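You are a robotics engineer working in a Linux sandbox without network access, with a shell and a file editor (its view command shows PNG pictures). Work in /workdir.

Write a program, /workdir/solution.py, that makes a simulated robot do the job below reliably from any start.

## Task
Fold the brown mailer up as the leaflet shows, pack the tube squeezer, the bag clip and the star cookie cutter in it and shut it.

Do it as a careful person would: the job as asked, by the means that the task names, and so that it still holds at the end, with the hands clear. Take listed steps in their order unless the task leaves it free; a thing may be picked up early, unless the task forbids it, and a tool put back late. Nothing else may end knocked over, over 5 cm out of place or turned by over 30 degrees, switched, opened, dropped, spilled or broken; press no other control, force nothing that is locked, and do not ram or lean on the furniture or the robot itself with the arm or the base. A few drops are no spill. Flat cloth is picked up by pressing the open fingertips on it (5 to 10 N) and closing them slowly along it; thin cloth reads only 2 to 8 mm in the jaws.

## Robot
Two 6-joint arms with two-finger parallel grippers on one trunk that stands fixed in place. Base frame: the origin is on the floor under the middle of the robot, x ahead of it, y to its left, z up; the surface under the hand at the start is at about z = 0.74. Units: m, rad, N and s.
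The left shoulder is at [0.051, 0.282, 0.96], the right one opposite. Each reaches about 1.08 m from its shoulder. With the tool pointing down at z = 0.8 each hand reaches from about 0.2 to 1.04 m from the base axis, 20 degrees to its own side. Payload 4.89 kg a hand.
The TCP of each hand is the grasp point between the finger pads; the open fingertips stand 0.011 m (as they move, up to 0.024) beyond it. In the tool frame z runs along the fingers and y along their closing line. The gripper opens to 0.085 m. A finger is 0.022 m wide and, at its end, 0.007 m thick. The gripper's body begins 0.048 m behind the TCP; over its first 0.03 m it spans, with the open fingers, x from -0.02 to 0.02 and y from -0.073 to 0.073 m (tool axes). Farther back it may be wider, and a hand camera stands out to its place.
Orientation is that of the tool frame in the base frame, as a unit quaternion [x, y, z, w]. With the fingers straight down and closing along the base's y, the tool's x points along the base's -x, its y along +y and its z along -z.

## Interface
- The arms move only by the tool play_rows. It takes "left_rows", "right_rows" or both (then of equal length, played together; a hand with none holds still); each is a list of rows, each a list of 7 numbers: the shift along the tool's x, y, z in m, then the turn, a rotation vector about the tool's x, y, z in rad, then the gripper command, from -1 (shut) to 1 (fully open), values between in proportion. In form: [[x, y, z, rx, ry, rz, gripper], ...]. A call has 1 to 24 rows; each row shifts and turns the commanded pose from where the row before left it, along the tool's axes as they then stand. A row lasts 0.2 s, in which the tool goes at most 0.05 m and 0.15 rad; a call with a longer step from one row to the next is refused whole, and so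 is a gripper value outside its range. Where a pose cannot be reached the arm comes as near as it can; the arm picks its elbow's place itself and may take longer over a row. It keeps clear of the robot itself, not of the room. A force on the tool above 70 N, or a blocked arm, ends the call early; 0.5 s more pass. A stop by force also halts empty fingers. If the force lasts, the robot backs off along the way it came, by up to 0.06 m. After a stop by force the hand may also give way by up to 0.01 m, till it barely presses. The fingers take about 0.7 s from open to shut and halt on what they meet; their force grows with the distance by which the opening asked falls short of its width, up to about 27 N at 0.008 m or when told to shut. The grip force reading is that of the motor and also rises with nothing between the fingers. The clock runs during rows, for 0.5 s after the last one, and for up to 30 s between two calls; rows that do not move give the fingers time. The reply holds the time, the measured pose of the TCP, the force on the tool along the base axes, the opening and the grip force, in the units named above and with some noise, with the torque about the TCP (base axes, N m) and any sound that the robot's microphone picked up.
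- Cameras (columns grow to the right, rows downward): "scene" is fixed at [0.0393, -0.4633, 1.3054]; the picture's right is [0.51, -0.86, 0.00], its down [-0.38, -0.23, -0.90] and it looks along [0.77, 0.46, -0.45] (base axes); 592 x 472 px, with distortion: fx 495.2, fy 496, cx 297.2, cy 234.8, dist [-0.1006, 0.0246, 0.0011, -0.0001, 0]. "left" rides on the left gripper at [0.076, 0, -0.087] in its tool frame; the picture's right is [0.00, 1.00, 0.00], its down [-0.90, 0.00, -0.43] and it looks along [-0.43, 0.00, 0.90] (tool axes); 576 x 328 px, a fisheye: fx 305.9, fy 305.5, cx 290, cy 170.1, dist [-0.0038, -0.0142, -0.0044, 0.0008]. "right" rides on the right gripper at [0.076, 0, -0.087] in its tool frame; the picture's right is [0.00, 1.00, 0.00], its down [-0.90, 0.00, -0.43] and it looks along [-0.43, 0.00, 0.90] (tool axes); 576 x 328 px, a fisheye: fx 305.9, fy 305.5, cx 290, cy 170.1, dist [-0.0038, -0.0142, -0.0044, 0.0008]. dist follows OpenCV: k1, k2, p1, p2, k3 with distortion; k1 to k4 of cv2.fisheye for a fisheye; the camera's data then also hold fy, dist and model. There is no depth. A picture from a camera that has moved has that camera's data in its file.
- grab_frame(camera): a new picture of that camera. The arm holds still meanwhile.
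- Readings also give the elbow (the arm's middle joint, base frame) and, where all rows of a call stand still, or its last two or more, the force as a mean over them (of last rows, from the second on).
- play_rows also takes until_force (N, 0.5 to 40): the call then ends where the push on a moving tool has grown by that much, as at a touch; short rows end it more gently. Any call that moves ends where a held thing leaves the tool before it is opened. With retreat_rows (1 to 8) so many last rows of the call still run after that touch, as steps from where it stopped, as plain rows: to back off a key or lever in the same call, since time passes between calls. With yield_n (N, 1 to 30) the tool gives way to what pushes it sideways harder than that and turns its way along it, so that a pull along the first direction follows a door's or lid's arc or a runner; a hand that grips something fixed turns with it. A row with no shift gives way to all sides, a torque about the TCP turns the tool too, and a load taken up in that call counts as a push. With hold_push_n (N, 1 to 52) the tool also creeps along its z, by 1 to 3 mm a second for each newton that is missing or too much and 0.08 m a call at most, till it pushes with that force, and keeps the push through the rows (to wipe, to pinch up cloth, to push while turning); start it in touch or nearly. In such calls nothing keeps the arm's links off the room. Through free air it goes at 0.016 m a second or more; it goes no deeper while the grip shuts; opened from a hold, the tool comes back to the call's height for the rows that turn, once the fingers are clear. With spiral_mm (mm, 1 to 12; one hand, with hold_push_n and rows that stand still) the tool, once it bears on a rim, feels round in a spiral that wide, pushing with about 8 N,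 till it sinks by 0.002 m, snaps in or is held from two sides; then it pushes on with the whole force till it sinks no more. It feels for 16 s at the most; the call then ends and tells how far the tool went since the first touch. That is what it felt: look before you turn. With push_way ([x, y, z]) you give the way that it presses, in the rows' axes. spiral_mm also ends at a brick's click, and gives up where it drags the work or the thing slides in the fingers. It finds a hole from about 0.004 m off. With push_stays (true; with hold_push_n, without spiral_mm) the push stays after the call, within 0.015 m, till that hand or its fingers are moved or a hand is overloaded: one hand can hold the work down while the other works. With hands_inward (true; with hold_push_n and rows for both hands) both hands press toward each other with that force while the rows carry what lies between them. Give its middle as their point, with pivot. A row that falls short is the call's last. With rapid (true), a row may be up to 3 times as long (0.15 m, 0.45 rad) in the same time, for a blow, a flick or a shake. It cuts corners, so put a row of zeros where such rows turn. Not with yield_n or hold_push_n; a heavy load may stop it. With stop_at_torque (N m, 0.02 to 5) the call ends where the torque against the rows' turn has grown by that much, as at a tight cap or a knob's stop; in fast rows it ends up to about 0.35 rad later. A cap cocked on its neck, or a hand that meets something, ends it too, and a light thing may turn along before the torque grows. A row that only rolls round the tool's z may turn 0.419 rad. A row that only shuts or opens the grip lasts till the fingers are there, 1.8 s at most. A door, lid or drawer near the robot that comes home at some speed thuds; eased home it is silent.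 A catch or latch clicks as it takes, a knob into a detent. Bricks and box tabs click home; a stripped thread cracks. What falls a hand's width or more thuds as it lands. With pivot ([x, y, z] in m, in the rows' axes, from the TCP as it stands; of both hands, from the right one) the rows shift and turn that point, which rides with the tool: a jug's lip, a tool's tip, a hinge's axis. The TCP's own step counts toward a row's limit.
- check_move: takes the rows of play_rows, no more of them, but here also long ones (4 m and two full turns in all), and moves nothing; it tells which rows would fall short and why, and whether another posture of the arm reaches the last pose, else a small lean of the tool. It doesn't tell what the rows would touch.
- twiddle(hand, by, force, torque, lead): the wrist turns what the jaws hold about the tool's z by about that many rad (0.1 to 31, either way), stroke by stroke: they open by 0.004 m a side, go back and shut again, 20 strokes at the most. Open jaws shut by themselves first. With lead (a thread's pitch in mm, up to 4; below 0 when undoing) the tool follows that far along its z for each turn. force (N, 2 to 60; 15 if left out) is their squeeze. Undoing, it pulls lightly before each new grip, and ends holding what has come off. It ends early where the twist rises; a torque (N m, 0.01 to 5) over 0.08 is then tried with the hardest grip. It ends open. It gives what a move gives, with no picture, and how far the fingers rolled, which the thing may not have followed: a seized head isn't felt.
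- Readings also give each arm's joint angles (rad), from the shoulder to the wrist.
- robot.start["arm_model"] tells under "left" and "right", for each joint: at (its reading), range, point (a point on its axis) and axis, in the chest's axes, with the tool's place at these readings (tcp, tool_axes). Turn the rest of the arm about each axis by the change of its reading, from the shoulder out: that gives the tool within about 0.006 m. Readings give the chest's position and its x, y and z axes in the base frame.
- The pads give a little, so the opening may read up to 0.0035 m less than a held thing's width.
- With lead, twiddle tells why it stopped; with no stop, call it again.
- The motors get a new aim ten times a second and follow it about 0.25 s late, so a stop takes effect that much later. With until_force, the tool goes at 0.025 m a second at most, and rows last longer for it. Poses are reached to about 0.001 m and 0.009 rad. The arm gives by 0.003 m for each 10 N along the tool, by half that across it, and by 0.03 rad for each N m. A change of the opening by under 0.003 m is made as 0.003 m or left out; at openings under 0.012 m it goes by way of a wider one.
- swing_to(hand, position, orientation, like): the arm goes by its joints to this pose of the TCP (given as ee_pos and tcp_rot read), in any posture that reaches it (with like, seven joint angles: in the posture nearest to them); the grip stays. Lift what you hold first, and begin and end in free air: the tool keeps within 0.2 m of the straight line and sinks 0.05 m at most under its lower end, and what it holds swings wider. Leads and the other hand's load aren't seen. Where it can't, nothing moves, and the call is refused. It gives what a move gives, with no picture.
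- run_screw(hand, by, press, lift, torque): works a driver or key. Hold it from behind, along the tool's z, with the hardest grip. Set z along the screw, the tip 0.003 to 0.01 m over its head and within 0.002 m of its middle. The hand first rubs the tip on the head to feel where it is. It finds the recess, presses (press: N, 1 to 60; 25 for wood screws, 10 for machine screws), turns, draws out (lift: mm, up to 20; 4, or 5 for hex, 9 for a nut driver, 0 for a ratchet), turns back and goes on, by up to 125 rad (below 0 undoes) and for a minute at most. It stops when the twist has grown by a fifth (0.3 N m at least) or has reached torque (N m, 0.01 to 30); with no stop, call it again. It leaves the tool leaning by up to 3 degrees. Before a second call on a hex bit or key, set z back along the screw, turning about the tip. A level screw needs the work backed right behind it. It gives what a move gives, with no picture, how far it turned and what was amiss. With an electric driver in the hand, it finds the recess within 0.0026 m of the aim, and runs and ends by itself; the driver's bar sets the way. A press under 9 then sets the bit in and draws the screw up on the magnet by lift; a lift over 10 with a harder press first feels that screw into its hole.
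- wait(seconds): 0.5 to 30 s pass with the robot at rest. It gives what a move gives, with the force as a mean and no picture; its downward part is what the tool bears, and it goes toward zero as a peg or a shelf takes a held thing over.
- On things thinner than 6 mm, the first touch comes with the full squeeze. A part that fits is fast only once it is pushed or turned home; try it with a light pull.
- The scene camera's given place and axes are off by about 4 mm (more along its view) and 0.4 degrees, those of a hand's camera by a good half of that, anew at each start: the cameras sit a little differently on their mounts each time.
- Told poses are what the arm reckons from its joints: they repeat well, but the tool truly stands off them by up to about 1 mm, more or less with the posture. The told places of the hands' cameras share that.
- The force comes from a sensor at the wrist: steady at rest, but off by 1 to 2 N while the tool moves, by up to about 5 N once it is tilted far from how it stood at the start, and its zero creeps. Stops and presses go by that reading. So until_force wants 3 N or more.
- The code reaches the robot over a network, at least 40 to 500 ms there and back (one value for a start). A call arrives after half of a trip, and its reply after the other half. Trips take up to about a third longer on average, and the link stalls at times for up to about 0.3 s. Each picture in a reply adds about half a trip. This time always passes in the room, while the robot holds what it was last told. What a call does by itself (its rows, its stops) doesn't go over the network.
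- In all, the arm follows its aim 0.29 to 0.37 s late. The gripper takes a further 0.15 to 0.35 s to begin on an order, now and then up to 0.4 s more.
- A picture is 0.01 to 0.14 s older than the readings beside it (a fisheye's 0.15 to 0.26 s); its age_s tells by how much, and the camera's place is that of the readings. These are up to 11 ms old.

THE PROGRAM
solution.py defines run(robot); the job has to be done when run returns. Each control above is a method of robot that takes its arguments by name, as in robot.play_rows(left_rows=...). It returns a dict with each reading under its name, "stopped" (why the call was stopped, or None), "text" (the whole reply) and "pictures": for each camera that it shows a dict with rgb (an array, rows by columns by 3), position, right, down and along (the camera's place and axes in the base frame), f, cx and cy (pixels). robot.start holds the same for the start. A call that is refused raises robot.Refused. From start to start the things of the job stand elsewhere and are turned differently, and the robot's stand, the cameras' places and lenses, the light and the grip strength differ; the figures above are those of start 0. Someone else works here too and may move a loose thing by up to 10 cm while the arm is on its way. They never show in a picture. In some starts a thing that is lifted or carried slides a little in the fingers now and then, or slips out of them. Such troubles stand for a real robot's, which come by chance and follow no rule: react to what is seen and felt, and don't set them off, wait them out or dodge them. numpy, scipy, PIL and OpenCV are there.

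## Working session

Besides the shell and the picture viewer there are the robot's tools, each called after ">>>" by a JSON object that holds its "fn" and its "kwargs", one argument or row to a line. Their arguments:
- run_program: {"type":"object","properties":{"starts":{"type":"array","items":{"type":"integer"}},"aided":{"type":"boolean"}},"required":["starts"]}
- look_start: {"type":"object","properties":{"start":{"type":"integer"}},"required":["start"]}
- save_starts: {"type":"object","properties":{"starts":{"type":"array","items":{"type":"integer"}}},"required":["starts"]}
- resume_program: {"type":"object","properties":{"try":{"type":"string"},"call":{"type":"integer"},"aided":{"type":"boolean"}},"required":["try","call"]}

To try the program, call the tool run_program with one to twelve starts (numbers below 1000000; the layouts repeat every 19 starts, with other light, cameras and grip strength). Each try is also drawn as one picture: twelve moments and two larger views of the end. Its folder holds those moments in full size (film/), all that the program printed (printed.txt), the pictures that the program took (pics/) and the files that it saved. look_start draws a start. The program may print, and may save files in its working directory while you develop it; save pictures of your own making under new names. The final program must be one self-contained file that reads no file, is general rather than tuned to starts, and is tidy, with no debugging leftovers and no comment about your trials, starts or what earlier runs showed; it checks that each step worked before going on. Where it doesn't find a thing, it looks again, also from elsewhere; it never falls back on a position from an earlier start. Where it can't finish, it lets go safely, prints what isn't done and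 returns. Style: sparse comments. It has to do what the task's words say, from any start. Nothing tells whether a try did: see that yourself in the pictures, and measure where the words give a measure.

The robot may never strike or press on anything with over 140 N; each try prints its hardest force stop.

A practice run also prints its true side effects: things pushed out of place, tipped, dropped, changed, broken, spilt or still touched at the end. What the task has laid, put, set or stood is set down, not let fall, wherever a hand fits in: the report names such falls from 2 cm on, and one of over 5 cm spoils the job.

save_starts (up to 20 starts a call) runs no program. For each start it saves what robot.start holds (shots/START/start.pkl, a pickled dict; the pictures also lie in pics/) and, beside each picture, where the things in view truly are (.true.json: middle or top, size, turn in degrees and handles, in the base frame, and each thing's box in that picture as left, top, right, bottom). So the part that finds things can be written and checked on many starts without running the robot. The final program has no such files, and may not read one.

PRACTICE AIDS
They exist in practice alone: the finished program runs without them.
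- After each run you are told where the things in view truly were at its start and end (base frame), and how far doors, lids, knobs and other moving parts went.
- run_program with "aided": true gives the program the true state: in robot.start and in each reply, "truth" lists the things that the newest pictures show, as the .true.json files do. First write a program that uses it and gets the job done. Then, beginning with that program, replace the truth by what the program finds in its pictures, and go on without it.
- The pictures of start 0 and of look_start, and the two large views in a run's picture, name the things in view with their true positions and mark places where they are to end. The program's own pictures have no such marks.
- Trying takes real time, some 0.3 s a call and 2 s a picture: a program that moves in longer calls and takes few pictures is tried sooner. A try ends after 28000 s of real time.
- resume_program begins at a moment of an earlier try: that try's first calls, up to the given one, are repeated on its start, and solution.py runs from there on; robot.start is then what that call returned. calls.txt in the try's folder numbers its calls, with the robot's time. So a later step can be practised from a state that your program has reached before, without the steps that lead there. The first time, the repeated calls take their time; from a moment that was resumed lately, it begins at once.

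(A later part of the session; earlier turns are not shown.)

>>> {"fn": "run_program", "kwargs": {
  "starts": [4,0,2],
  "aided": true
}}

```text
start 4: the program ran to its end; ended at 832 s after 359 calls; force stops 0; side effects: none; picture: runs/034_start4/film.png
truly, at the start (base frame, m): brown mailer middle [0.616, -0.037, 0.741], turned -101.0 degrees; tube squeezer middle [0.724, -0.266, 0.748], turned 28.0 degrees; brown mailer inside top [0.62, -0.038, 0.743], turned -101.0 degrees; bag clip middle [0.76, 0.167, 0.748], turned 44.0 degrees; star cookie cutter middle [0.602, 0.307, 0.748], turned 109.0 degrees; brown mailer right inner wall middle [0.58, -0.228, 0.741], turned to -0.0 degrees (shut 90.0, open 0.0); brown mailer right wall top middle [0.586, -0.194, 0.741], turned to -0.0 degrees (shut 90.0, open 0.0); brown mailer right front ear middle [0.515, -0.133, 0.741], turned to -0.0 degrees (shut 90.0, open 0.0); brown mailer right outer wall middle [0.593, -0.16, 0.741], turned to -0.0 degrees (shut 90.0, open 0.0); brown mailer left inner wall middle [0.653, 0.153, 0.741], turned to -0.0 degrees (shut 90.0, open 0.0); brown mailer right back ear middle [0.675, -0.163, 0.741], turned to 0.0 degrees (shut 90.0, open 0.0); brown mailer left wall top middle [0.647, 0.119, 0.741], turned to -0.0 degrees (shut 90.0, open 0.0); brown mailer left front ear middle [0.558, 0.088, 0.741], turned to -0.0 degrees (shut 90.0, open 0.0); brown mailer left outer wall middle [0.64, 0.085, 0.741], turned to -0.0 degrees (shut 90.0, open 0.0); brown mailer front wall middle [0.535, -0.022, 0.741], turned to 0.0 degrees (shut 90.0, open 0.0); brown mailer left back ear middle [0.718, 0.058, 0.741], turned to 0.0 degrees (shut 90.0, open 0.0)
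truly, at the end (base frame, m): brown mailer middle [0.572, 0.124, 0.741], turned -82.0 degrees; tube squeezer middle [0.54, -0.331, 0.748], turned 0.0 degrees; brown mailer inside top [0.576, 0.125, 0.743], turned -82.0 degrees; bag clip middle [0.538, 0.52, 0.748], turned 0.0 degrees; star cookie cutter middle [0.661, 0.517, 0.748], turned 107.0 degrees; brown mailer right lid wing middle [0.655, 0.058, 0.855], turned to 101.8 degrees (shut 90.0, open 0.0); brown mailer tuck flap middle [0.715, 0.145, 0.893], turned to 0.8 degrees (shut 90.0, open 0.0); brown mailer lid middle [0.659, 0.137, 0.839], turned to -45.6 degrees (shut 90.0, open 0.0); brown mailer left lid wing middle [0.644, 0.241, 0.839], turned to -0.2 degrees (shut 90.0, open 0.0); brown mailer left wall top middle [0.559, 0.214, 0.805], turned to 85.4 degrees (shut 90.0, open 0.0); brown mailer right wall top middle [0.584, 0.035, 0.805], turned to 85.1 degrees (shut 90.0, open 0.0); brown mailer left inner wall middle [0.559, 0.21, 0.774], turned to 94.0 degrees (shut 90.0, open 0.0); brown mailer left outer wall middle [0.558, 0.217, 0.773], turned to 89.6 degrees (shut 90.0, open 0.0); brown mailer front wall middle [0.52, 0.117, 0.773], turned to 89.5 degrees (shut 90.0, open 0.0); brown mailer back wall middle [0.623, 0.132, 0.773], turned to 89.2 degrees (shut 90.0, open 0.0); brown mailer left back ear middle [0.588, 0.218, 0.772], turned to 89.4 degrees (shut 90.0, open 0.0)
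truly, parts that move: brown mailer right inner wall turns from 90 (shut) to 0 (open) degrees: -0 at the start, -0 to 124.1 on the way, 94.3 at the end; brown mailer right wall top turns from 90 (shut) to 0 (open) degrees: -0 at the start, -0.3 to 85.6 on the way, 85.1 at the end; brown mailer right front ear turns from 90 (shut) to 0 (open) degrees: -0 at the start, -24.7 to 149.6 on the way, 89.4 at the end; brown mailer right outer wall turns from 90 (shut) to 0 (open) degrees: -0 at the start, -0.1 to 90.4 on the way, 89.6 at the end; brown mailer left inner wall turns from 90 (shut) to 0 (open) degrees: -0 at the start, -0 to 120.6 on the way, 94 at the end; brown mailer right back ear turns from 90 (shut) to 0 (open) degrees: 0 at the start, -27.9 to 152.5 on the way, 89.4 at the end; brown mailer left wall top turns from 90 (shut) to 0 (open) degrees: -0 at the start, -0 to 86.1 on the way, 85.4 at the end; brown mailer left front ear turns from 90 (shut) to 0 (open) degrees: -0 at the start, -24.7 to 151.8 on the way, 89.4 at the end
Stopped: could not fold the right wing. Not done: fold the mailer, pack the tube squeezer, pack the bag clip, pack the star cookie cutter, shut the mailer.
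end 359 831.7

start 0: the program ran to its end; ended at 762 s after 353 calls; force stops 0; side effects: none; picture: runs/034_start0/film.png
truly, at the start (base frame, m): brown mailer middle [0.743, -0.037, 0.741], turned -118.0 degrees; tube squeezer middle [0.766, -0.257, 0.748], turned -93.0 degrees; brown mailer inside top [0.746, -0.039, 0.743], turned -118.0 degrees; bag clip middle [0.793, 0.292, 0.748], turned -39.0 degrees; star cookie cutter middle [0.709, 0.412, 0.748], turned -161.0 degrees; brown mailer right inner wall middle [0.651, -0.207, 0.741], turned to -0.0 degrees (shut 90.0, open 0.0); brown mailer right wall top middle [0.667, -0.177, 0.741], turned to -0.0 degrees (shut 90.0, open 0.0); brown mailer right outer wall middle [0.683, -0.147, 0.741], turned to -0.0 degrees (shut 90.0, open 0.0); brown mailer right front ear middle [0.618, -0.097, 0.741], turned to -0.0 degrees (shut 90.0, open 0.0); brown mailer left front ear middle [0.724, 0.101, 0.741], turned to -0.0 degrees (shut 90.0, open 0.0); brown mailer right back ear middle [0.761, -0.174, 0.741], turned to 0.0 degrees (shut 90.0, open 0.0); brown mailer front wall middle [0.67, 0.003, 0.741], turned to 0.0 degrees (shut 90.0, open 0.0); brown mailer right lid wing middle [0.837, -0.207, 0.741], turned to 0.0 degrees (shut 90.0, open 0.0); brown mailer left wall top middle [0.819, 0.104, 0.741], turned to -0.0 degrees (shut 90.0, open 0.0); brown mailer left inner wall middle [0.835, 0.134, 0.741], turned to -0.0 degrees (shut 90.0, open 0.0); brown mailer left outer wall middle [0.802, 0.073, 0.741], turned to -0.0 degrees (shut 90.0, open 0.0)
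truly, at the end (base frame, m): brown mailer middle [0.678, 0.127, 0.741], turned -80.0 degrees; tube squeezer middle [0.641, -0.329, 0.748], turned 180.0 degrees; brown mailer inside top [0.682, 0.128, 0.743], turned -80.0 degrees; bag clip middle [0.639, 0.519, 0.748], turned 0.0 degrees; star cookie cutter middle [0.76, 0.519, 0.748], turned -179.0 degrees; brown mailer right lid wing middle [0.762, 0.063, 0.855], turned to 101.6 degrees (shut 90.0, open 0.0); brown mailer tuck flap middle [0.819, 0.151, 0.894], turned to 0.9 degrees (shut 90.0, open 0.0); brown mailer lid middle [0.765, 0.142, 0.839], turned to -44.8 degrees (shut 90.0, open 0.0); brown mailer left lid wing middle [0.747, 0.246, 0.839], turned to -0.0 degrees (shut 90.0, open 0.0); brown mailer left wall top middle [0.663, 0.216, 0.805], turned to 83.7 degrees (shut 90.0, open 0.0); brown mailer right wall top middle [0.693, 0.038, 0.805], turned to 79.9 degrees (shut 90.0, open 0.0); brown mailer left inner wall middle [0.664, 0.212, 0.775], turned to 95.6 degrees (shut 90.0, open 0.0); brown mailer left outer wall middle [0.662, 0.219, 0.773], turned to 89.6 degrees (shut 90.0, open 0.0); brown mailer back wall middle [0.729, 0.136, 0.773], turned to 89.1 degrees (shut 90.0, open 0.0); brown mailer front wall middle [0.627, 0.119, 0.773], turned to 89.5 degrees (shut 90.0, open 0.0); brown mailer left back ear middle [0.692, 0.221, 0.772], turned to 89.4 degrees (shut 90.0, open 0.0)
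truly, parts that move: brown mailer right inner wall turns from 90 (shut) to 0 (open) degrees: -0 at the start, -0.1 to 120.9 on the way, 99.4 at the end; brown mailer right wall top turns from 90 (shut) to 0 (open) degrees: -0 at the start, -0 to 80.2 on the way, 79.9 at the end; brown mailer right outer wall turns from 90 (shut) to 0 (open) degrees: -0 at the start, -0 to 90.4 on the way, 89.6 at the end; brown mailer right front ear turns from 90 (shut) to 0 (open) degrees: -0 at the start, -20.3 to 155.2 on the way, 89.5 at the end; brown mailer left front ear turns from 90 (shut) to 0 (open) degrees: -0 at the start, -20.3 to 151.9 on the way, 89.4 at the end; brown mailer right back ear turns from 90 (shut) to 0 (open) degrees: 0 at the start, -25.6 to 149.3 on the way, 89.5 at the end; brown mailer front wall turns from 90 (shut) to 0 (open) degrees: 0 at the start, 0 to 143.8 on the way, 89.5 at the end; brown mailer right lid wing turns from 90 (shut) to 0 (open) degrees: 0 at the start, 0 to 169.5 on the way, 101.6 at the end
Stopped: could not fold the right wing. Not done: fold the mailer, pack the tube squeezer, pack the bag clip, pack the star cookie cutter, shut the mailer.
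end 353 762.1

start 2: the program ran to its end; ended at 411 s after 189 calls; force stops 0; side effects: none; picture: runs/034_start2/film.png
truly, at the start (base frame, m): brown mailer middle [0.468, 0.055, 0.741], turned -83.0 degrees; tube squeezer middle [0.561, -0.269, 0.748], turned -170.0 degrees; brown mailer inside top [0.472, 0.055, 0.743], turned -83.0 degrees; bag clip middle [0.688, 0.27, 0.748], turned -71.0 degrees; star cookie cutter middle [0.464, 0.381, 0.748], turned -159.0 degrees; brown mailer right back ear middle [0.562, -0.047, 0.741], turned to 0.0 degrees (shut 90.0, open 0.0); brown mailer right wall top middle [0.487, -0.104, 0.741], turned to -0.0 degrees (shut 90.0, open 0.0); brown mailer right inner wall middle [0.491, -0.138, 0.741], turned to -0.0 degrees (shut 90.0, open 0.0); brown mailer right outer wall middle [0.483, -0.07, 0.741], turned to -0.0 degrees (shut 90.0, open 0.0); brown mailer right lid wing middle [0.644, -0.03, 0.741], turned to 0.0 degrees (shut 90.0, open 0.0); stock carton middle [0.965, 0.55, 0.85], turned -94.0 degrees; brown mailer right front ear middle [0.401, -0.067, 0.741], turned to -0.0 degrees (shut 90.0, open 0.0); brown mailer back wall middle [0.55, 0.065, 0.741], turned to -0.0 degrees (shut 90.0, open 0.0); brown mailer lid middle [0.631, 0.075, 0.741], turned to -0.0 degrees (shut 90.0, open 0.0); brown mailer front wall middle [0.386, 0.044, 0.741], turned to 0.0 degrees (shut 90.0, open 0.0); stock carton middle [0.965, 0.56, 0.78], turned -87.0 degrees
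truly, at the end (base frame, m): brown mailer middle [0.49, 0.12, 0.741], turned -90.0 degrees; tube squeezer middle [0.561, -0.269, 0.748], turned -170.0 degrees; brown mailer inside top [0.494, 0.12, 0.743], turned -90.0 degrees; bag clip middle [0.438, 0.52, 0.748], turned 0.0 degrees; star cookie cutter middle [0.559, 0.526, 0.748], turned -146.0 degrees; brown mailer right lid wing middle [0.606, 0.015, 0.824], turned to 0.2 degrees (shut 90.0, open 0.0); brown mailer lid middle [0.607, 0.12, 0.824], turned to -42.3 degrees (shut 90.0, open 0.0); brown mailer left lid wing middle [0.607, 0.225, 0.824], turned to -0.1 degrees (shut 90.0, open 0.0); brown mailer front wall middle [0.433, 0.121, 0.772], turned to 78.9 degrees (shut 90.0, open 0.0); brown mailer tuck flap middle [0.675, 0.119, 0.862], turned to 1.2 degrees (shut 90.0, open 0.0); brown mailer back wall middle [0.552, 0.12, 0.771], turned to 70.5 degrees (shut 90.0, open 0.0); brown mailer right back ear middle [0.53, 0.029, 0.777], turned to 87.3 degrees (shut 90.0, open 0.0); brown mailer left front ear middle [0.43, 0.233, 0.77], turned to -8.9 degrees (shut 90.0, open 0.0); brown mailer left back ear middle [0.557, 0.232, 0.768], turned to -13.0 degrees (shut 90.0, open 0.0); brown mailer right front ear middle [0.453, 0.023, 0.775], turned to 70.8 degrees (shut 90.0, open 0.0); brown mailer left outer wall middle [0.491, 0.245, 0.742], turned to 0.2 degrees (shut 90.0, open 0.0)
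truly, parts that move: brown mailer right back ear turns from 90 (shut) to 0 (open) degrees: 0 at the start, -27.9 to 149.3 on the way, 87.3 at the end; brown mailer right wall top turns from 90 (shut) to 0 (open) degrees: -0 at the start, -0.3 to 0.2 on the way, 0.2 at the end; brown mailer right inner wall turns from 90 (shut) to 0 (open) degrees: -0 at the start, -0 to 0.4 on the way, 0.2 at the end; brown mailer right outer wall turns from 90 (shut) to 0 (open) degrees: -0 at the start, -0.1 to 0.1 on the way, 0 at the end; brown mailer right lid wing turns from 90 (shut) to 0 (open) degrees: 0 at the start, 0 to 0.3 on the way, 0.2 at the end; brown mailer right front ear turns from 90 (shut) to 0 (open) degrees: -0 at the start, -22 to 150.5 on the way, 70.8 at the end; brown mailer back wall turns from 90 (shut) to 0 (open) degrees: -0 at the start, -0 to 146.7 on the way, 70.5 at the end; brown mailer lid turns from 90 (shut) to 0 (open) degrees: -0 at the start, -75.6 to 29.2 on the way, -42.3 at the end
Stopped: could not turn the right ears in. Not done: fold the mailer, pack the tube squeezer, pack the bag clip, pack the star cookie cutter, shut the mailer.
end 189 410.7
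```

```bash
cd /workdir; sed -n '/^CAL/,$p' runs/034_start4/log.txt | grep -v 'travel\|prise\|release\|press:' | cut -c1-230
```

```text
CAL {'left': array([-0.4,  1.5,  2.3, -0.2,  0.2,  0. ]), 'right': array([-0.2,  1.5, -2.6, -0.2, -0. ,  0.2])} err[0.3 0.7]-0.2
LOOK 88 v017 ok miss[0.019, 0.018] cpu0.0 at[606.  110.9]-2.3 err[-0.1  0.9]-0.3
100 195s scoop:477<raise_front r[  -0.2 -124.7    5. ] F[-1 -2  0] w85
102 206s scoop:479<raise_front r[ -0.3 -22.6  29.2] F[-1 -9 10] w85 front=144 lfe=-19 rfe=-19
104 216s raise_front:488<fold_front r[ -0.5 -85.1  40.3] F[0 0 1] w85 front=86 lfe=-11 rfe=-11
105 217s raise_front:489<fold_front r[   0.4 -115.3   79.7] F[-1 -1  0] w85
LOOK 110 v018 ok miss[0.018, 0.018, 0.093, 0.014] cpu0.4 at[604. 111.]-2.2 err[-0.  1.]-0.2 front=85/86 lfe=-10/-11 rfe=-9/-11
LOOK 119 v019 ok miss[0.011, 0.012] cpu0.3 at[604.3 110.9]-2.2 err[0.3 0.9]-0.2 front=84/86 lfe=-8/-11 rfe=-7/-11
132 266s scoop:477<lift_lid l[  0.7 279.2   5.4] F[-3  6  1] w76
134 275s scoop:479<lift_lid l[  2.6  94.8 186. ] F[0 2 0] w76 back=61 lid=26 flap=4
136 282s lift_lid:498<fold_back l[  1.3 215.6 117.6] F[0 1 0] w76 back=31 lid=12 flap=2
137 284s lift_lid:499<fold_back l[  1.2 275.7 117.4] F[0 1 0] w76
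LOOK 139 v020 ok miss[0.01, 0.096, 0.013] cpu0.4 at[604.7 109.7]-2.2 err[0.7 0.7]-0.2 back=30/30 front=84/86 lfe=-7/-11 lid=12/11? rfe=-7/-11
142 295s raise_back:510<fold_back l[-106.8  138.2   73.7] F[ 0  1 -1] w85
143 298s raise_back:511<fold_back l[-106.1  138.6   73.5] F[ 0  3 -2] w3 back=37 lid=6
144 304s raise_back:515<fold_back l[-106.    15.3   84.6] F[-1  6 14] w3 back=146 lid=-75 lbe=-25 rbe=-25
146 315s raise_back:518<fold_back l[-106.5   91.    98.1] F[0 2 0] w3 back=88 lid=-46 lbe=-13 rbe=-13
147 318s raise_back:519<fold_back l[-129.4  155.3  156.6] F[ 0  1 -1] w50 back=80
LOOK 152 v021 ok miss[0.011, 0.037, 0.011] cpu0.8 at[603.1 110. ]-2.2 err[1.  1.1]-0.2 back=79/80 front=85/86 lbe=-12/-13 lfe=-10/-11 lid=-44/-45 rbe=-14/-13 rfe=-10/-11
155 337s carry:525<slide r[  1.6 -56.1  34.2] F[-1  0  0] w40
156 339s carry:526<slide r[ -0.7 -53.2  32.1] F[-1 -1  1] w3 front=90 back=78
157 344s carry:530<slide r[-87.3   6.9  32.5] F[-1  0  0] w3 back=76 lid=-44 mailer@568,121,-90
158 346s carry:532<slide r[ -0.2 -54.2  34.6] F[0 0 0] w36 front=86 mailer@567,120,-90
LOOK 162 v022 ok miss[0.018, 0.019] cpu0.7 at[567.2 121.3]-90.0 err[-1.3  0.2]0.0 back=75/76? front=86/86? lbe=-14/-13 lfe=-11/-11 lid=-42/-44 rbe=-14/-13 rfe=-10/-11
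LOOK 170 v023 ok miss[0.015, 0.015] cpu0.6 at[567.3 120.1]-89.9 err[-0.1  0.3]0.1 back=76/76 front=86/86 lbe=-15/-13 lfe=-11/-11 lid=-42/-44 rbe=-16/-13 rfe=-10/-11
172 372s turn_ear:545<fold_ears r[175.4  86.6  22.4] F[ 0 -1  1] w0
173 373s turn_ear:546<fold_ears r[126.6  86.9  22.3] F[1 0 1] w0
174 378s turn_ear:547<fold_ears r[60.  27.7 22.1] F[ 1 -1  1] w0 rbe=152
176 387s turn_ear:549<fold_ears r[172.2  42.9  21.6] F[ 0 -1  0] w0 rbe=90
177 390s turn_ear:545<fold_ears r[174.  -87.2  21.5] F[ 1 -1  2] w0
178 391s turn_ear:546<fold_ears r[125.3 -87.7  21.7] F[ 1 -1  1] w0
179 396s turn_ear:547<fold_ears r[ 60.3 -26.6  22.2] F[1 0 0] w0 front=79 rfe=150
181 405s turn_ear:549<fold_ears r[172.5 -42.7  22.4] F[ 1 -1  1] w0 rfe=88
LOOK 183 v024 ok miss[0.014, 0.013, 0.015, 0.016, 0.013] cpu1.1 at[565.6 120.4]-90.9 err[-0.4 -0.4]0.1 back=75/76 front=80/78 lbe=-15/-13 lfe=-11/-10 lid=-41/-42 rbe=37/90 rfe=90/88
185 412s turn_ear:545<fold_ears r[174.2  87.7  21.9] F[2 0 1] w0
186 414s turn_ear:546<fold_ears r[125.4  87.2  22.4] F[ 1 -1  1] w0
187 419s turn_ear:547<fold_ears r[60.4 27.6 22. ] F[ 1 -1  0] w0 back=72 rfe=102 rbe=147
189 428s turn_ear:549<fold_ears r[171.5  43.1  21.8] F[ 0 -1  0] w0 front=77 back=70 rfe=70 rbe=90
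LOOK 191 v025 ok miss[0.015, 0.015, 0.015, 0.015, 0.013] cpu1.0 at[566.  120.9]-90.9 err[-0.9 -0. ]0.1 back=70/70 front=78/77 lbe=-13/-13 lfe=-11/-10 lid=-42/-42 rbe=46/90 rfe=90/70
193 435s turn_ear:545<fold_ears r[174.6  87.5  21.3] F[1 0 0] w0
194 437s turn_ear:546<fold_ears r[124.8  86.9  21.2] F[0 0 1] w0
195 442s turn_ear:547<fold_ears r[60.8 27.8 22.4] F[ 1 -1  0] w0 front=79 back=68 rfe=88 rbe=146
197 451s turn_ear:549<fold_ears r[172.   43.7  22.3] F[ 1 -1  0] w0 rfe=70 rbe=90
LOOK 199 v026 ok miss[0.015, 0.015, 0.015, 0.015, 0.014] cpu1.0 at[566.2 120.4]-91.0 err[-0.4  0.2]0.0 back=68/68 front=79/78 lbe=-13/-13 lfe=-11/-10 lid=-42/-42 rbe=86/90 rfe=90/70
LOOK 205 v027 ok miss[0.018, 0.018] cpu0.4 at[564.6 121.2]-90.9 err[-1.2  0.6]0.1 back=67/68? front=78/78? lbe=-14/-13 lfe=-10/-10 lid=-42/-42
LOOK 214 v028 ok miss[0.014, 0.015] cpu0.4 at[564.7 122.1]-91.0 err[-2.1 -0.3]-0.0 back=68/68 front=78/78 lbe=-15/-13 lfe=-10/-10 lid=-42/-42
216 481s turn_ear:545<fold_ears l[-175.6   88.7   22.8] F[0 0 0] w0
217 483s turn_ear:546<fold_ears l[-126.8   88.3   22.4] F[-2  1  1] w0 back=81
218 489s turn_ear:547<fold_ears l[-60.3  27.9  22.5] F[ 0 -1 -1] w0 back=77 lbe=149
220 498s turn_ear:549<fold_ears l[-171.8   44.3   21.8] F[ 0  0 -1] w0 lbe=88
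221 500s turn_ear:545<fold_ears l[-176.   -88.1   22.2] F[0 0 0] w0
222 502s turn_ear:546<fold_ears l[-127.5  -88.6   21.9] F[0 1 0] w0
223 507s turn_ear:547<fold_ears l[-59.9 -27.1  22.3] F[-1  1  0] w0 lfe=152
225 515s turn_ear:549<fold_ears l[-171.5  -42.8   22.2] F[-1  0  0] w0 front=78 lfe=89
LOOK 227 v029 ok miss[0.014, 0.014, 0.015, 0.015, 0.013] cpu0.8 at[564.4 121.7]-91.2 err[-1.7 -0.7]-0.2 back=75/77 front=79/78 lbe=38/88 lfe=98/89 lid=-41/-42
229 523s turn_ear:545<fold_ears l[-176.    86.8   22.5] F[-1  1  0] w0
230 524s turn_ear:546<fold_ears l[-127.6   86.8   22.2] F[-1  0  0] w0
231 529s turn_ear:547<fold_ears l[-59.3  27.9  21.9] F[-1 -1  0] w0 front=80 back=73 lfe=102 lbe=149
233 538s turn_ear:549<fold_ears l[-171.6   43.    21.5] F[ 0  0 -1] w0 front=74 lfe=72 lbe=89
LOOK 235 v030 ok miss[0.015, 0.015, 0.015, 0.016, 0.014] cpu0.8 at[564.6 121.8]-91.1 err[-1.8 -0.5]-0.1 back=71/72 front=75/74 lbe=88/89 lfe=111/72 lid=-41/-42
237 545s stroke_ear:559<fold_side l[-90.9 -43.1  69.6] F[0 0 0] w0
238 548s stroke_ear:560<fold_side l[-90.3 -23.4  59.2] F[1 1 3] w0 front=92
239 550s stroke_ear:561<fold_side l[-90.1 -24.2  93.1] F[0 0 0] w0 front=86
240 551s stroke_ear:559<fold_side l[-91.   44.2  70.3] F[0 1 0] w0
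241 554s stroke_ear:560<fold_side l[-90.9  24.2  59.6] F[ 1 -1  4] w0 back=90
242 555s stroke_ear:561<fold_side l[-90.5  23.6  93.2] F[0 0 0] w0 back=81
243 558s fold_side:1085<fold l[-230.2   23.2   93. ] F[0 0 0] w0
257 587s scoop:477<raise_side l[-229.2    0.2    4.4] F[-3  0  1] w60
259 595s scoop:479<raise_side l[-104.2    0.3  101.5] F[-1  0  1] w60 front=81 lfe=83 lo=64 lt=13 li=46
260 598s raise_side:575<fold_side l[-57.5   0.6  65.9] F[-1  0  4] w60 lfe=93 lbe=93 lo=91 lt=27 li=84
262 605s raise_side:577<fold_side l[-139.6   -0.2   93.6] F[0 0 0] w60 lfe=89 lbe=89 lo=50 lt=13 li=48
263 607s raise_side:578<fold_side l[-190.1   -0.4  113.9] F[-1  0  0] w60
LOOK 265 v031 ok miss[0.01, 0.023, 0.06, 0.012] cpu0.8 at[565.5 121.1]-91.1 err[-1.1  0.4]-0.1 back=81/81 front=81/81 li=66/48? lo=52/50 lt=-8/13? lid=-42/-42
268 618s roll_side:597<fold_side l[-159.3   19.1   79.6] F[ 0  0 -2] w53
269 623s roll_side:599<fold_side l[-88.5  21.1  27.8] F[3 0 4] w10 lo=90 lt=58 li=121
270 625s roll_side:602<fold_side l[-88.9  21.1  27.3] F[4 0 2] w9 lt=60
271 627s roll_side:603<fold_side l[-89.   21.4  23.3] F[ 4 -2 20] w9 li=119
272 629s roll_side:605<fold_side l[-89.   21.3  20.2] F[ 2 -1 19] w9 lt=62
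273 630s roll_side:605<fold_side l[-89.   21.3  18. ] F[ 2  0 21] w9 li=117
274 632s roll_side:605<fold_side l[-89.   21.5  16.7] F[ 2  0 26] w9 lt=70 li=110
275 634s roll_side:605<fold_side l[-89.   21.5  16.2] F[ 2  0 32] w9 lt=71 li=109
276 635s roll_side:605<fold_side l[-89.1  21.2  15.6] F[ 2  0 39] w9 lt=74 li=106
277 637s roll_side:605<fold_side l[-88.9  21.1  14.8] F[ 2  1 45] w9 lt=79 li=102
  NOTE 278 ['heard: click']
278 638s roll_side:605<fold_side l[-89.   20.9  13.8] F[ 2  1 50] w10 lt=85 li=95
279 641s roll_side:606<fold_side l[-90.2  19.7  20. ] F[ 0  0 -2] w30 front=88 back=88 li=93
280 643s roll_side:607<fold_side l[-90.5  19.4 110.7] F[ 0 -1 -2] w30
LOOK 282 v032 ok miss[0.006, 0.007, 0.009] cpu0.5 at[567.3 120.4]-91.0 err[-0.4  2.3]0.0 back=89/88 front=87/88 li=96/93 lo=86/90 lt=84/86? lid=-43/-42
LOOK 288 v033 ok miss[0.013, 0.013] cpu0.1 at[564.1 119.8]-91.1 err[-0.8  1.1]-0.1 lid=-44/-42
LOOK 297 v034 ok miss[0.012, 0.012] cpu0.1 at[564.5 119.5]-91.2 err[-0.5  1.5]-0.2 lid=-43/-42
299 672s fold_side:1085<fold r[279.3  48.6 259.6] F[-1 -1  0] w85
311 698s scoop:477<raise_side r[230.9  -0.    5. ] F[ 4 -1  1] w60
313 706s scoop:479<raise_side r[104.6  -0.1 100.3] F[ 2 -1  2] w60 rfe=86 ro=62 rt=12 ri=51
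314 709s raise_side:575<fold_side r[58.6  0.3 64.1] F[0 0 2] w60 rfe=89 ro=87 ri=101
316 716s raise_side:577<fold_side r[140.5   0.4  93.5] F[1 0 1] w60 ro=48 rt=2 ri=59
317 718s raise_side:578<fold_side r[190.   -0.3 113.7] F[ 1 -1  1] w60
LOOK 319 v035 ok miss[0.01, 0.023, 0.034, 0.012] cpu0.7 at[564.7 119.4]-91.2 err[-0.5  0.7]-0.2 lid=-43/-42 ri=41/59 ro=46/48 rt=22/2?
322 729s roll_side:597<fold_side r[166.9  19.7  74.2] F[1 0 0] w53
323 734s roll_side:599<fold_side r[89.1 20.6 30.5] F[0 0 9] w12 ro=90 rt=51 ri=124
324 737s roll_side:602<fold_side r[90.  20.3 28.7] F[2 1 7] w9 rt=60 ri=120
  NOTE 325 ['stopped in row 6 (right hand): the held thing left the tool; the commanded pose is now the measured one']
326 741s roll_side:603<fold_side r[90.  19.5 15.9] F[ 1 -3  9] w9 rt=62 ri=117
327 742s roll_side:605<fold_side r[89.9 19.5 15.8] F[ 0 -1 14] w9
328 744s roll_side:605<fold_side r[89.7 19.3 14.4] F[ 1 -1 18] w10 rt=76 ri=105
  NOTE 329 ['heard: click']
329 746s roll_side:605<fold_side r[89.7 19.4 13.4] F[ 3  0 22] w10 rt=84 ri=96
330 748s roll_side:606<fold_side r[90.  20.1 19.7] F[ 0  0 -1] w30 ri=94
331 750s roll_side:607<fold_side r[ 90.3  19.9 109.7] F[ 1  0 -1] w30
LOOK 333 v036 ok miss[0.009, 0.009, 0.01] cpu0.3 at[565.4 120.7]-91.0 err[-0.7  1.4]-0.0 lid=-42/-42 ri=96/94 ro=89/90 rt=83/86?
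335 760s fold_wing:626<fold_wing r[123.5  95.6  66.5] F[ 2 -1  1] w0
336 766s fold_wing:627<fold_wing r[61.6 74.4 85.5] F[ 1 -1  2] w0 lid=-53 rw=154 mailer@569,124,-85
338 774s fold_wing:629<fold_wing r[142.2  70.2  88.8] F[1 0 0] w0 lid=-45 rw=91
LOOK 340 v037 ok miss[0.006, 0.006, 0.006, 0.006] cpu0.3 at[570.8 125.1]-85.6 err[-1.   1.9]-0.6 lid=-44/-45 rw=58/91?
342 783s fold_wing:626<fold_wing r[123.7  96.   63.6] F[ 2 -1  1] w0
343 788s fold_wing:627<fold_wing r[60.9 74.9 85.1] F[ 1 -1  1] w0 lid=-54 rw=169 mailer@571,124,-83
345 797s fold_wing:629<fold_wing r[141.8  71.5  88.9] F[1 0 1] w0 lid=-46 rw=101
LOOK 347 v038 ok miss[0.005, 0.004, 0.005, 0.005] cpu0.3 at[572.3 125.5]-83.3 err[-1.3  1.5]-0.3 lid=-45/-46 rw=60/101?
349 806s fold_wing:626<fold_wing r[123.4  94.7  63.2] F[ 2 -1  1] w0
350 811s fold_wing:627<fold_wing r[61.1 75.4 84.6] F[ 2 -1  2] w0 lid=-57 rw=169
352 820s fold_wing:629<fold_wing r[141.9  71.4  88.3] F[ 1 -1  1] w0 lid=-46 rw=102
LOOK 354 v039 ok miss[0.005, 0.005, 0.006, 0.006] cpu0.3 at[573.3 125.7]-82.2 err[-1.5  1.5]-0.2 lid=-45/-46 rw=61/102?
358 830s let_go:1191<run l[-27.   -6.3 230.2] F[0 0 1] w24
359 832s let_go:1191<run r[140.6  25.9 260. ] F[0 0 0] w85
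```

```bash
cd /workdir && grep -n -i "wing" old/src_v1/*.py | head -20; for r in 028 030 031; do echo == $r; grep -i "wing\|w=" runs/${r}_start4/printed.txt | cut -c1-170 | head -12; done; grep 'press:' runs/034_start4/log.txt | cut -c1-120
```

```text
old/src_v1/20_model.py:24:            ("wing", "lid", 82.2, [(82.2, 116), (106.6, 123), (121, 141), (135, 165), (135, 190), (82.2, 207)]),
old/src_v1/40_fold.py:117:    def wing(back, lid, width, away=0):
old/src_v1/40_fold.py:123:    arms.move({"left": [wing(38, 4, OPEN, 110), wing(38, 4, OPEN, 0)]}, step=25); rep(arms,'astride',P); snap(arms)
old/src_v1/40_fold.py:124:    arms.move({"left": wing(38, 4, 0)}, rest=4); rep(arms,'pinched',P)
old/src_v1/40_fold.py:126:    path = [wing(*(a + (b - a) * k / 5), 0) for a, b in zip(knots, knots[1:]) for k in range(1, 6)]
old/src_v1/40_fold.py:130:    arms.move({"left": [wing(b, l, 0) for b, l in np.linspace((150, -80), (88, -46), 7)]}, step=15); rep(arms,'back',P)
old/src_v1/40_fold.py:131:    arms.move({"left": [wing(88, -46, 50), wing(88, -46, 50, 90)]}, free=True); rep(arms,'off',P)
old/src_v1/60_lid.py:6:def fold_wing(arms, hand, lid):
old/src_v1/60_lid.py:7:    out = -SIDE[hand] * EX; P = [('right' if out[0] > 0 else 'left') + ' lid wing', 'lid', 'box']
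old/src_v1/60_lid.py:22:        arms.move({hand: [pose(d) for d in range(a, b + 1, 10)]}, step=10); rep(arms, f'wing {b}', P, (hand,))
old/src_v1/60_lid.py:33:    out = -SIDE[hand] * EX; P = ['tuck flap', 'lid', 'left lid wing', 'right lid wing', 'box']
old/src_v1/60_lid.py:49:    out = -SIDE[hand] * EX; P = ['tuck flap', 'lid', 'left lid wing', 'right lid wing', 'box']
old/src_v1/x5.py:8:        fold_wing(a,h,lid); snap(a)
old/src_v1/x5.py:14:    a.shift('right',vec(60,0,100),free=True); a.wait(10); snap(a); snap(a,'left'); rep(a,'end',['lid','tuck flap','left lid wing','right lid wing','box'])
== 028
table -0.9 t=355 r:[239.7   0.3  -0.1] F[ 0.1 -0.5  2.4] w60.5 row=0.0 rwt=0.3 riw=0.2 fw=85.6 bw=81.1 rfe=92.1 rbe=87.0?
in -2.7 11.5 found 0.8 t=362 r:[234.8  -0.2  -0. ] F[11.  -0.8  3.6] w60.5 row=0.0 rwt=0.3 riw=0.2 fw=85.6 bw=81.1 rfe=92.1 rbe=87.0?
to 50 t=367 r:[212.3   0.4  47.8] F[ 5.9 -0.6  4.2] w60.5 row=-0.0 rwt=12.6 riw=39.0 fw=85.6 bw=81.0 rfe=92.1 rbe=87.0?
ajar t=372 r:[240.7  -0.3   4.7] F[-0.7 -0.3  0.3] w60.1 row=0.2 rwt=0.8 riw=19.0 fw=85.6 bw=81.0 rfe=92.1 rbe=87.0?
again t=374 r:[231.    0.    4.8] F[ 4.4 -1.6  1.5] w60.1 row=-0.0 rwt=0.7 riw=19.8 fw=85.6 bw=81.0 rfe=92.1 rbe=87.0?
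to 30 t=378 r:[205.7   0.2  46.8] F[ 1.7 -0.4 -0.1] w60.1 row=11.6 rwt=7.2 riw=30.1 fw=85.6 bw=81.0 rfe=92.1 rbe=87.0?
to 51 t=381 r:[172.9  -0.1  75.7] F[ 3.3 -0.9  0.9] w60.1 row=25.2 rwt=13.3 riw=43.0 fw=85.6 bw=81.0 rfe=92.1 rbe=87.0
over (91, 15, 20, 30) t=385 r:[80.6 -0.2 89.7] F[ 1.5 -0.8  1.7] w60.1 row=72.3 rwt=12.5 riw=66.0 fw=85.6 bw=81.0 rfe=92.1 rbe=87.0
over (91, 57, 0, 30) t=387 r:[68.6 -0.4 70.5] F[ 0.5 -0.6  2.5] w60.5 row=76.8 rwt=12.0 riw=91.7 fw=85.6 bw=81.0 rfe=92.1 rbe=87.0
press t=388 r:[68.4 -0.2 65.2] F[0.3 0.4 2.8] w60.1 row=76.9 rwt=12.0 riw=102.6 fw=85.6 bw=81.0 rfe=92.1 rbe=87.0
press t=390 r:[67.8 -0.4 63.5] F[-0.  -0.7  7.8] w60.8 row=77.7 rwt=11.6 riw=105.6 fw=85.6 bw=81.1 rfe=92.1 rbe=88.1
press t=392 r:[67.6  0.  62.8] F[-1.2 -2.3 16.3] w62.0 row=78.3 rwt=10.1 riw=107.7 fw=85.6 bw=81.4 rfe=92.1 rbe=88.1
== 030
tilted t=423 r:[89.4 18.7 22.8] F[0.  0.2 1.4] w16.8 row=90.3 rwt=49.1 riw=121.2 fw=85.6 bw=81.0 box[3.1 2.9]2
shut t=426 r:[89.8 19.3 22. ] F[ 2.1 -0.1  0.1] w10.1 row=90.4 rwt=59.7 riw=119.5 fw=85.6 bw=81.1 box[0.1 5. ]1
down t=428 r:[89.5 19.6 17.4] F[ 2.1 -0.4  8. ] w9.7 row=90.4 rwt=60.6 riw=119.0 fw=85.6 bw=81.1 box[0.1 4. ]1
down t=429 r:[89.7 19.6 16.7] F[ 2.2 -1.5  9.3] w9.7 row=90.4 rwt=60.9 riw=118.7 fw=85.6 bw=81.1 box[0.1 4. ]1
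down t=431 r:[89.6 19.6 16.4] F[ 2.6 -1.9 12.4] w9.7 row=90.4 rwt=61.2 riw=118.4 fw=85.6 bw=81.1 box[0.1 4. ]1
down t=432 r:[89.5 19.3 15.4] F[ 3.  -2.1 15.7] w9.7 row=90.0 rwt=67.8 riw=112.1 fw=85.6 bw=81.1 box[0.1 4. ]1
down t=434 r:[89.4 19.4 15. ] F[ 5.4 -1.1 19.3] w9.7 row=90.1 rwt=70.0 riw=110.0 fw=85.6 bw=81.1 box[0.1 4. ]1
down t=435 r:[89.5 19.3 14.5] F[ 2.   0.6 23.1] w10.1 row=90.0 rwt=71.7 riw=108.5 fw=85.6 bw=81.2 box[0.1 4. ]1
down t=437 r:[89.4 19.1 13.9] F[ 3.5 -2.  25.8] w10.1 row=90.0 rwt=75.4 riw=104.9 fw=85.6 bw=81.4 box[0.1 4. ]1
down t=438 r:[89.3 19.1 13.5] F[ 4.1 -2.1 29.9] w10.1 row=89.9 rwt=80.0 riw=100.3 fw=85.6 bw=81.9 box[0.1 4. ]1
up t=441 r:[89.3 19.1 13.2] F[ 1.3 -0.2  7.6] w10.1 row=89.6 rwt=84.5 riw=95.9 fw=88.5 bw=87.9 box[0.1 4. ]1
open t=444 r:[88.4 18.9 14. ] F[0.2 0.2 9. ] w30.0 row=90.2 rwt=84.4 riw=95.9 fw=88.5 bw=88.2 box[0.1 4. ]1
== 031
behind t=465 l:[-126.4   87.    22.9] F[-0.4  0.2 -0. ] w0.0 lbe=-13.0 bw=88.3 box[0. 0.]0
ear 40 t=469 l:[-127.1   39.5   21.8] F[-1.4  1.4  0.1] w0.0 lbe=39.6 bw=89.5 box[0. 0.]0
ear 90 t=471 l:[-102.1   15.6   21.8] F[-1.2  0.6 -0.7] w0.0 lbe=89.8 bw=89.5 box[0. 0.]0
ear 130 t=473 l:[-78.2  13.5  21.8] F[-1.  -0.3 -0.5] w0.0 lbe=125.2 bw=89.5 box[0. 0.]0
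ear 160 t=475 l:[-60.1  27.6  21.7] F[-0.3 -0.8 -1. ] w0.0 lbe=156.9 bw=89.5 box[0. 0.]0
held t=481 l:[-60.1  27.7  21.4] F[ 0.2 -0.7 -0.3] w0.0 lbe=157.0 bw=89.5 box[0. 0.]0
off t=484 l:[-171.8   43.6   22. ] F[ 0.1  0.2 -1.2] w0.0 lbe=92.2 bw=89.5 box[0. 0.]0
behind t=486 l:[-126.4  -88.2   22. ] F[ 0.2  0.1 -0.5] w0.0 lfe=-9.5 fw=88.6 box[0. 0.]0
ear 40 t=489 l:[-126.8  -40.3   21.7] F[-0.5 -1.5 -0.5] w0.0 lfe=34.8 fw=89.8 box[0. 0.]0
ear 90 t=492 l:[-102.7  -16.    21.6] F[-0.9 -0.2 -0.7] w0.0 lfe=89.3 fw=89.9 box[0. 0.]0
ear 130 t=494 l:[-78.3 -14.9  22.1] F[-0.8 -0.2 -0.2] w0.0 lfe=127.7 fw=89.9 box[0. 0.]0
ear 160 t=495 l:[-60.8 -28.2  22.7] F[-1.7  1.5  1.6] w0.0 lfe=162.8 fw=87.5 box[0. 0.]0
82 161s press:427<hold l[ 0.2 26.5  9.8] F[0 0 0] w0
83 163s press:429<hold l[ 0.2 26.7  5.6] F[-5 -3 25] w0
84 165s press:434<hold l[ 0.3 26.7  5.5] F[-6  0 32] w0
85 166s press:434<hold l[ 0.3 26.7  5.4] F[-2  0 38] w0
86 168s press:434<hold l[ 0.2 26.6  5.4] F[-1 -2 40] w0
113 230s press:427<hold r[ -0.6 -25.1   9. ] F[0 0 0] w0
114 232s press:429<hold r[ -0.2 -25.1   2.9] F[-3 -2 11] w0
115 234s press:434<hold r[ -0.2 -25.    2.7] F[-3 -2 18] w0
116 236s press:434<hold r[ -0.2 -25.    2.6] F[-2 -1 26] w0
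117 237s press:434<hold r[ -0.1 -25.1   2.6] F[-1 -1 32] w0
165 360s press:427<hold l[-34.1   0.    8.3] F[0 0 0] w0
166 362s press:429<hold l[-34.2  -0.    4.5] F[ 0 -6 23] w0
167 364s press:434<hold l[-34.2  -0.    4.4] F[ 1 -4 30] w0
168 365s press:434<hold l[-34.1   0.    4.3] F[-1 -2 36] w0
208 469s press:427<hold r[31.6 -0.4  8.7] F[ 0 -1  0] w0
209 471s press:429<hold r[31.5  0.   4.8] F[ 4 -5 18] w0
210 473s press:434<hold r[31.4  0.   4.7] F[ 2 -2 25] w0
211 474s press:434<hold r[31.4  0.   4.7] F[ 3 -4 34] w0
212 476s press:434<hold r[31.4  0.   4.6] F[ 1 -2 35] w0 mailer@565,121,-91
291 661s press:427<hold l[-32.   -2.1   9.1] F[0 0 0] w0
292 663s press:429<hold l[-31.9  -1.6   4.7] F[ 0 -6 21] w0
293 665s press:434<hold l[-31.9  -1.6   4.6] F[ 0 -3 30] w0
294 666s press:434<hold l[-31.9  -1.5   4.6] F[-1 -3 34] w0
295 668s press:434<hold l[-31.9  -1.5   4.6] F[ 1 -2 39] w0
```

```bash
cd /workdir && for s in 0 2; do echo == $s; sed -n '/^CAL/,$p' runs/034_start$s/log.txt | grep  'LOOK\|NOTE\|fold_wing\|roll_side:60[25]\|CAL' | cut -c1-200; done
```

```text
== 0
CAL {'left': array([ 2.5,  0.9, -4.7, -0.1, -0.1,  0.3]), 'right': array([-0.9, -0.9, -4.4, -0.1, -0.2,  0.4])} err[ 1.6 -0.8]-0.5
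LOOK 98 v019 ok miss[0.02, 0.019] cpu0.0 at[705.5 101.6]-2.6 err[ 1.5 -0.4]-0.6
LOOK 120 v020 ok miss[0.02, 0.02, 0.052, 0.017] cpu0.4 at[704.2 101.2]-2.6 err[ 2.2 -0.7]-0.6 front=83/85 lfe=-6/-8 rfe=-7/-8
LOOK 130 v021 ok miss[0.014, 0.014] cpu0.4 at[704.3 101. ]-2.6 err[ 1.3 -0.9]-0.6 front=82/85 lfe=-4/-8 rfe=-4/-8
LOOK 150 v022 ok miss[0.011, 0.097, 0.014] cpu0.5 at[705.  100.3]-2.6 err[ 2.  -0.6]-0.6 back=30/30 front=82/85 lfe=-3/-8 lid=11/10? rfe=-6/-8
LOOK 163 v023 ok miss[0.011, 0.036, 0.013] cpu0.8 at[702.8 100.1]-2.5 err[ 1.8 -0.8]-0.5 back=77/78 front=83/85 lbe=-11/-12 lfe=-6/-8 lid=-41/-44 rbe=-13/-12 rfe=-7/-8
LOOK 173 v024 ok miss[0.022, 0.025] cpu0.7 at[672.3 122.7]-90.2 err[0.3 1.3]-0.2 back=73/74? front=85/85? lbe=-12/-12 lfe=-8/-8 lid=-40/-43 rbe=-13/-12 rfe=-7/-8
LOOK 182 v025 ok miss[0.015, 0.017] cpu0.7 at[672.  121.6]-90.0 err[1.4 1. ]-0.0 back=73/74 front=85/85 lbe=-12/-12 lfe=-8/-8 lid=-40/-43 rbe=-14/-12 rfe=-7/-8
LOOK 195 v026 ok miss[0.015, 0.014, 0.016, 0.015, 0.013] cpu1.1 at[674.5 122.9]-88.5 err[1.1 0.5]-0.5 back=74/76 front=75/74 lbe=-12/-12 lfe=-8/-8 lid=-40/-42 rbe=38/87 rfe=109/91
LOOK 203 v027 ok miss[0.015, 0.016, 0.015, 0.015, 0.015] cpu1.1 at[674.8 122.3]-88.4 err[1.7 0.7]-0.4 back=71/72 front=77/76 lbe=-11/-11 lfe=-8/-8 lid=-41/-42 rbe=73/88 rfe=102/73
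LOOK 209 v028 ok miss[0.022, 0.023] cpu0.7 at[672.3 122.7]-88.3 err[0.3 1.3]-0.3 back=70/72? front=76/76? lbe=-12/-11 lfe=-7/-8 lid=-40/-42
LOOK 219 v029 ok miss[0.018, 0.021] cpu0.5 at[671.9 123.7]-88.6 err[-0.7  0.9]-0.6 back=71/72 front=77/76 lbe=-13/-11 lfe=-7/-8 lid=-41/-42
LOOK 232 v030 ok miss[0.016, 0.017, 0.017, 0.017, 0.019] cpu0.8 at[671.6 123.3]-88.7 err[-0.2  0.6]-0.7 back=75/76 front=78/77 lbe=90/88 lfe=90/89 lid=-40/-42
LOOK 259 v031 ok miss[0.014, 0.031, 0.044, 0.018] cpu0.8 at[672.7 123.1]-88.7 err[-0.1  1.7]-0.7 back=80/80 front=86/85 li=55/59? lo=48/49 lt=7/2? lid=-41/-42
  NOTE 263 ['stopped in row 22 (left hand): the held thing left the tool; the commanded pose is now the measured one']
  NOTE 265 ['stopped in row 2 (left hand): the held thing left the tool; the commanded pose is now the measured one']
266 568s roll_side:602<fold_side l[-89.4  19.1  25.2] F[0 1 0] w10
268 572s roll_side:605<fold_side l[-90.3  19.1  16. ] F[-1  2 13] w9 lt=63 li=116
269 574s roll_side:605<fold_side l[-90.2  19.1  15.5] F[ 0  0 18] w9 lt=66 li=114
270 575s roll_side:605<fold_side l[-90.2  19.2  14.9] F[-1 -1 23] w9 lt=68 li=112
271 576s roll_side:605<fold_side l[-90.2  19.1  14.3] F[-1 -1 29] w9 lt=72 li=109
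272 578s roll_side:605<fold_side l[-90.   19.2  13.5] F[-1 -1 34] w9 lt=77 li=103
  NOTE 273 ['heard: click']
273 580s roll_side:605<fold_side l[-90.1  18.9  12.6] F[-1 -1 40] w10 front=88 back=82 lt=84 li=97
LOOK 277 v032 ok miss[0.009, 0.01, 0.012] cpu0.6 at[672.9 123.3]-89.2 err[-0.3  2.9]-0.2 back=89/88 front=88/88 li=96/95 lo=87/90 lt=84/84? lid=-42/-42
LOOK 283 v033 ok miss[0.015, 0.017] cpu0.2 at[672. 123.]-89.2 err[0. 2.]-0.2 lid=-43/-42
LOOK 292 v034 ok miss[0.01, 0.012] cpu0.1 at[671.9 122.8]-89.1 err[0.2 1.9]-0.1 lid=-43/-42
LOOK 314 v035 ok miss[0.009, 0.023, 0.031, 0.013] cpu0.6 at[672.3 122.4]-89.1 err[1.7 2.2]-0.1 lid=-43/-42 ri=53/40 ro=51/50 rt=6/19?
  NOTE 318 ['stopped in row 22 (right hand): the held thing left the tool; the commanded pose is now the measured one']
320 674s roll_side:602<fold_side r[89.5 20.8 26.4] F[-3  1  5] w10 rt=60
322 677s roll_side:605<fold_side r[89.8 20.3 15.3] F[ 0  0 12] w10 rt=66 ri=114
  NOTE 323 ['heard: click']
323 678s roll_side:605<fold_side r[89.6 20.2 13.7] F[ 0  0 15] w10 rt=80 ri=100 mailer@670,124,-89
LOOK 327 v036 ok miss[0.008, 0.007, 0.009] cpu0.4 at[672.9 123.1]-89.3 err[1.  2.9]-0.3 lid=-41/-42 ri=70/99 ro=89/90 rt=33/80?
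329 693s fold_wing:626<fold_wing r[124.2  94.5  66.9] F[-2  0  0] w0
330 698s fold_wing:627<fold_wing r[61.5 73.8 85.9] F[-1  0  3] w0 lid=-52 rw=156 mailer@675,127,-84
332 706s fold_wing:629<fold_wing r[142.4  70.1  88.7] F[-2  0  1] w0 lid=-45 rw=92
LOOK 334 v037 ok miss[0.005, 0.005, 0.006, 0.006] cpu0.5 at[677.7 126.7]-84.6 err[0.6 2.7]-0.6 lid=-44/-45 rw=89/92?
336 715s fold_wing:626<fold_wing r[122.1  95.7  65.1] F[-2  0  0] w0
337 720s fold_wing:627<fold_wing r[61.7 74.7 84.7] F[0 0 3] w0 lid=-54 rw=169 mailer@676,127,-82
339 728s fold_wing:629<fold_wing r[142.2  71.2  88.1] F[-2  0  1] w0 lid=-45 rw=101
LOOK 341 v038 ok miss[0.005, 0.004, 0.004, 0.006] cpu0.3 at[679.5 127.3]-82.9 err[0.2 3.5]-0.9 lid=-44/-45 rw=60/101?
343 737s fold_wing:626<fold_wing r[123.3  95.7  64.4] F[-2  0  0] w0
344 742s fold_wing:627<fold_wing r[61.  74.6 84.9] F[0 0 2] w0 lid=-54 rw=170 mailer@678,127,-80
346 750s fold_wing:629<fold_wing r[142.2  70.5  88.4] F[-1  0  0] w0 lid=-45 rw=102
LOOK 348 v039 ok miss[0.004, 0.004, 0.004, 0.005] cpu0.3 at[680.6 127.3]-81.2 err[0.1 2.6]-1.2 lid=-43/-45 rw=60/102?
== 2
CAL {'left': array([-0.2, -0.7, -3. ,  0.2,  0. ,  0. ]), 'right': array([-0.9,  0.7, -6.1, -0. ,  0.1, -0. ])} err[-0.2 -1.6]0.2
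LOOK 74 v015 ok miss[0.02, 0.017] cpu0.0 at[533.3 101.7]-2.9 err[ 0.4 -1.2]0.1
LOOK 97 v016 ok miss[0.018, 0.018, 0.098, 0.014] cpu0.4 at[531.2 101.9]-3.0 err[ 0.2 -1.1]-0.0 front=85/85 lfe=-8/-9 rfe=-7/-9
LOOK 106 v017 ok miss[0.01, 0.011] cpu0.2 at[531.4 101.8]-3.0 err[ 0.4 -1.1]0.0 front=84/85 lfe=-5/-9 rfe=-5/-9
LOOK 124 v018 ok miss[0.008, 0.113, 0.012] cpu0.5 at[531.6 101.4]-2.9 err[ 0.7 -1.6]0.1 back=28/29 front=84/85 lfe=-5/-9 lid=14/13? rfe=-6/-9
LOOK 137 v019 ok miss[0.012, 0.04, 0.011] cpu0.9 at[529.8 101.6]-2.9 err[-0.2 -0.5]0.1 back=79/79 front=84/85 lbe=-13/-13 lfe=-8/-9 lid=-44/-44 rbe=-14/-13 rfe=-8/-9
LOOK 147 v020 ok miss[0.02, 0.019] cpu0.8 at[490.9 118.9]-90.1 err[ 2.1 -0.1]-0.1 back=76/76? front=86/85? lbe=-13/-13 lfe=-9/-9 lid=-42/-43 rbe=-14/-13 rfe=-8/-9
LOOK 155 v021 ok miss[0.02, 0.015] cpu0.7 at[491.4 118.2]-90.0 err[ 2.8 -0.6]-0.0 back=76/76 front=86/85 lbe=-14/-13 lfe=-9/-9 lid=-42/-43 rbe=-15/-13 rfe=-8/-9
LOOK 168 v022 ok miss[0.022, 0.021, 0.022, 0.022, 0.012] cpu1.0 at[491.1 118.5]-90.4 err[2.5 0.1]-0.4 back=77/77 front=78/77 lbe=-14/-13 lfe=-9/-9 lid=-42/-42 rbe=33/87 rfe=90/88
LOOK 176 v023 ok miss[0.02, 0.02, 0.02, 0.02, 0.014] cpu1.2 at[491.7 118.6]-90.4 err[2.4 0.7]-0.4 back=73/72 front=79/78 lbe=-13/-13 lfe=-9/-9 lid=-43/-42 rbe=33/87 rfe=108/71
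LOOK 184 v024 ok miss[0.026, 0.027, 0.026, 0.026, 0.013] cpu1.0 at[491.2 118.6]-90.3 err[2.4 0.2]-0.3 back=71/70 front=80/79 lbe=-13/-13 lfe=-9/-9 lid=-43/-42 rbe=44/87 rfe=109/71
```

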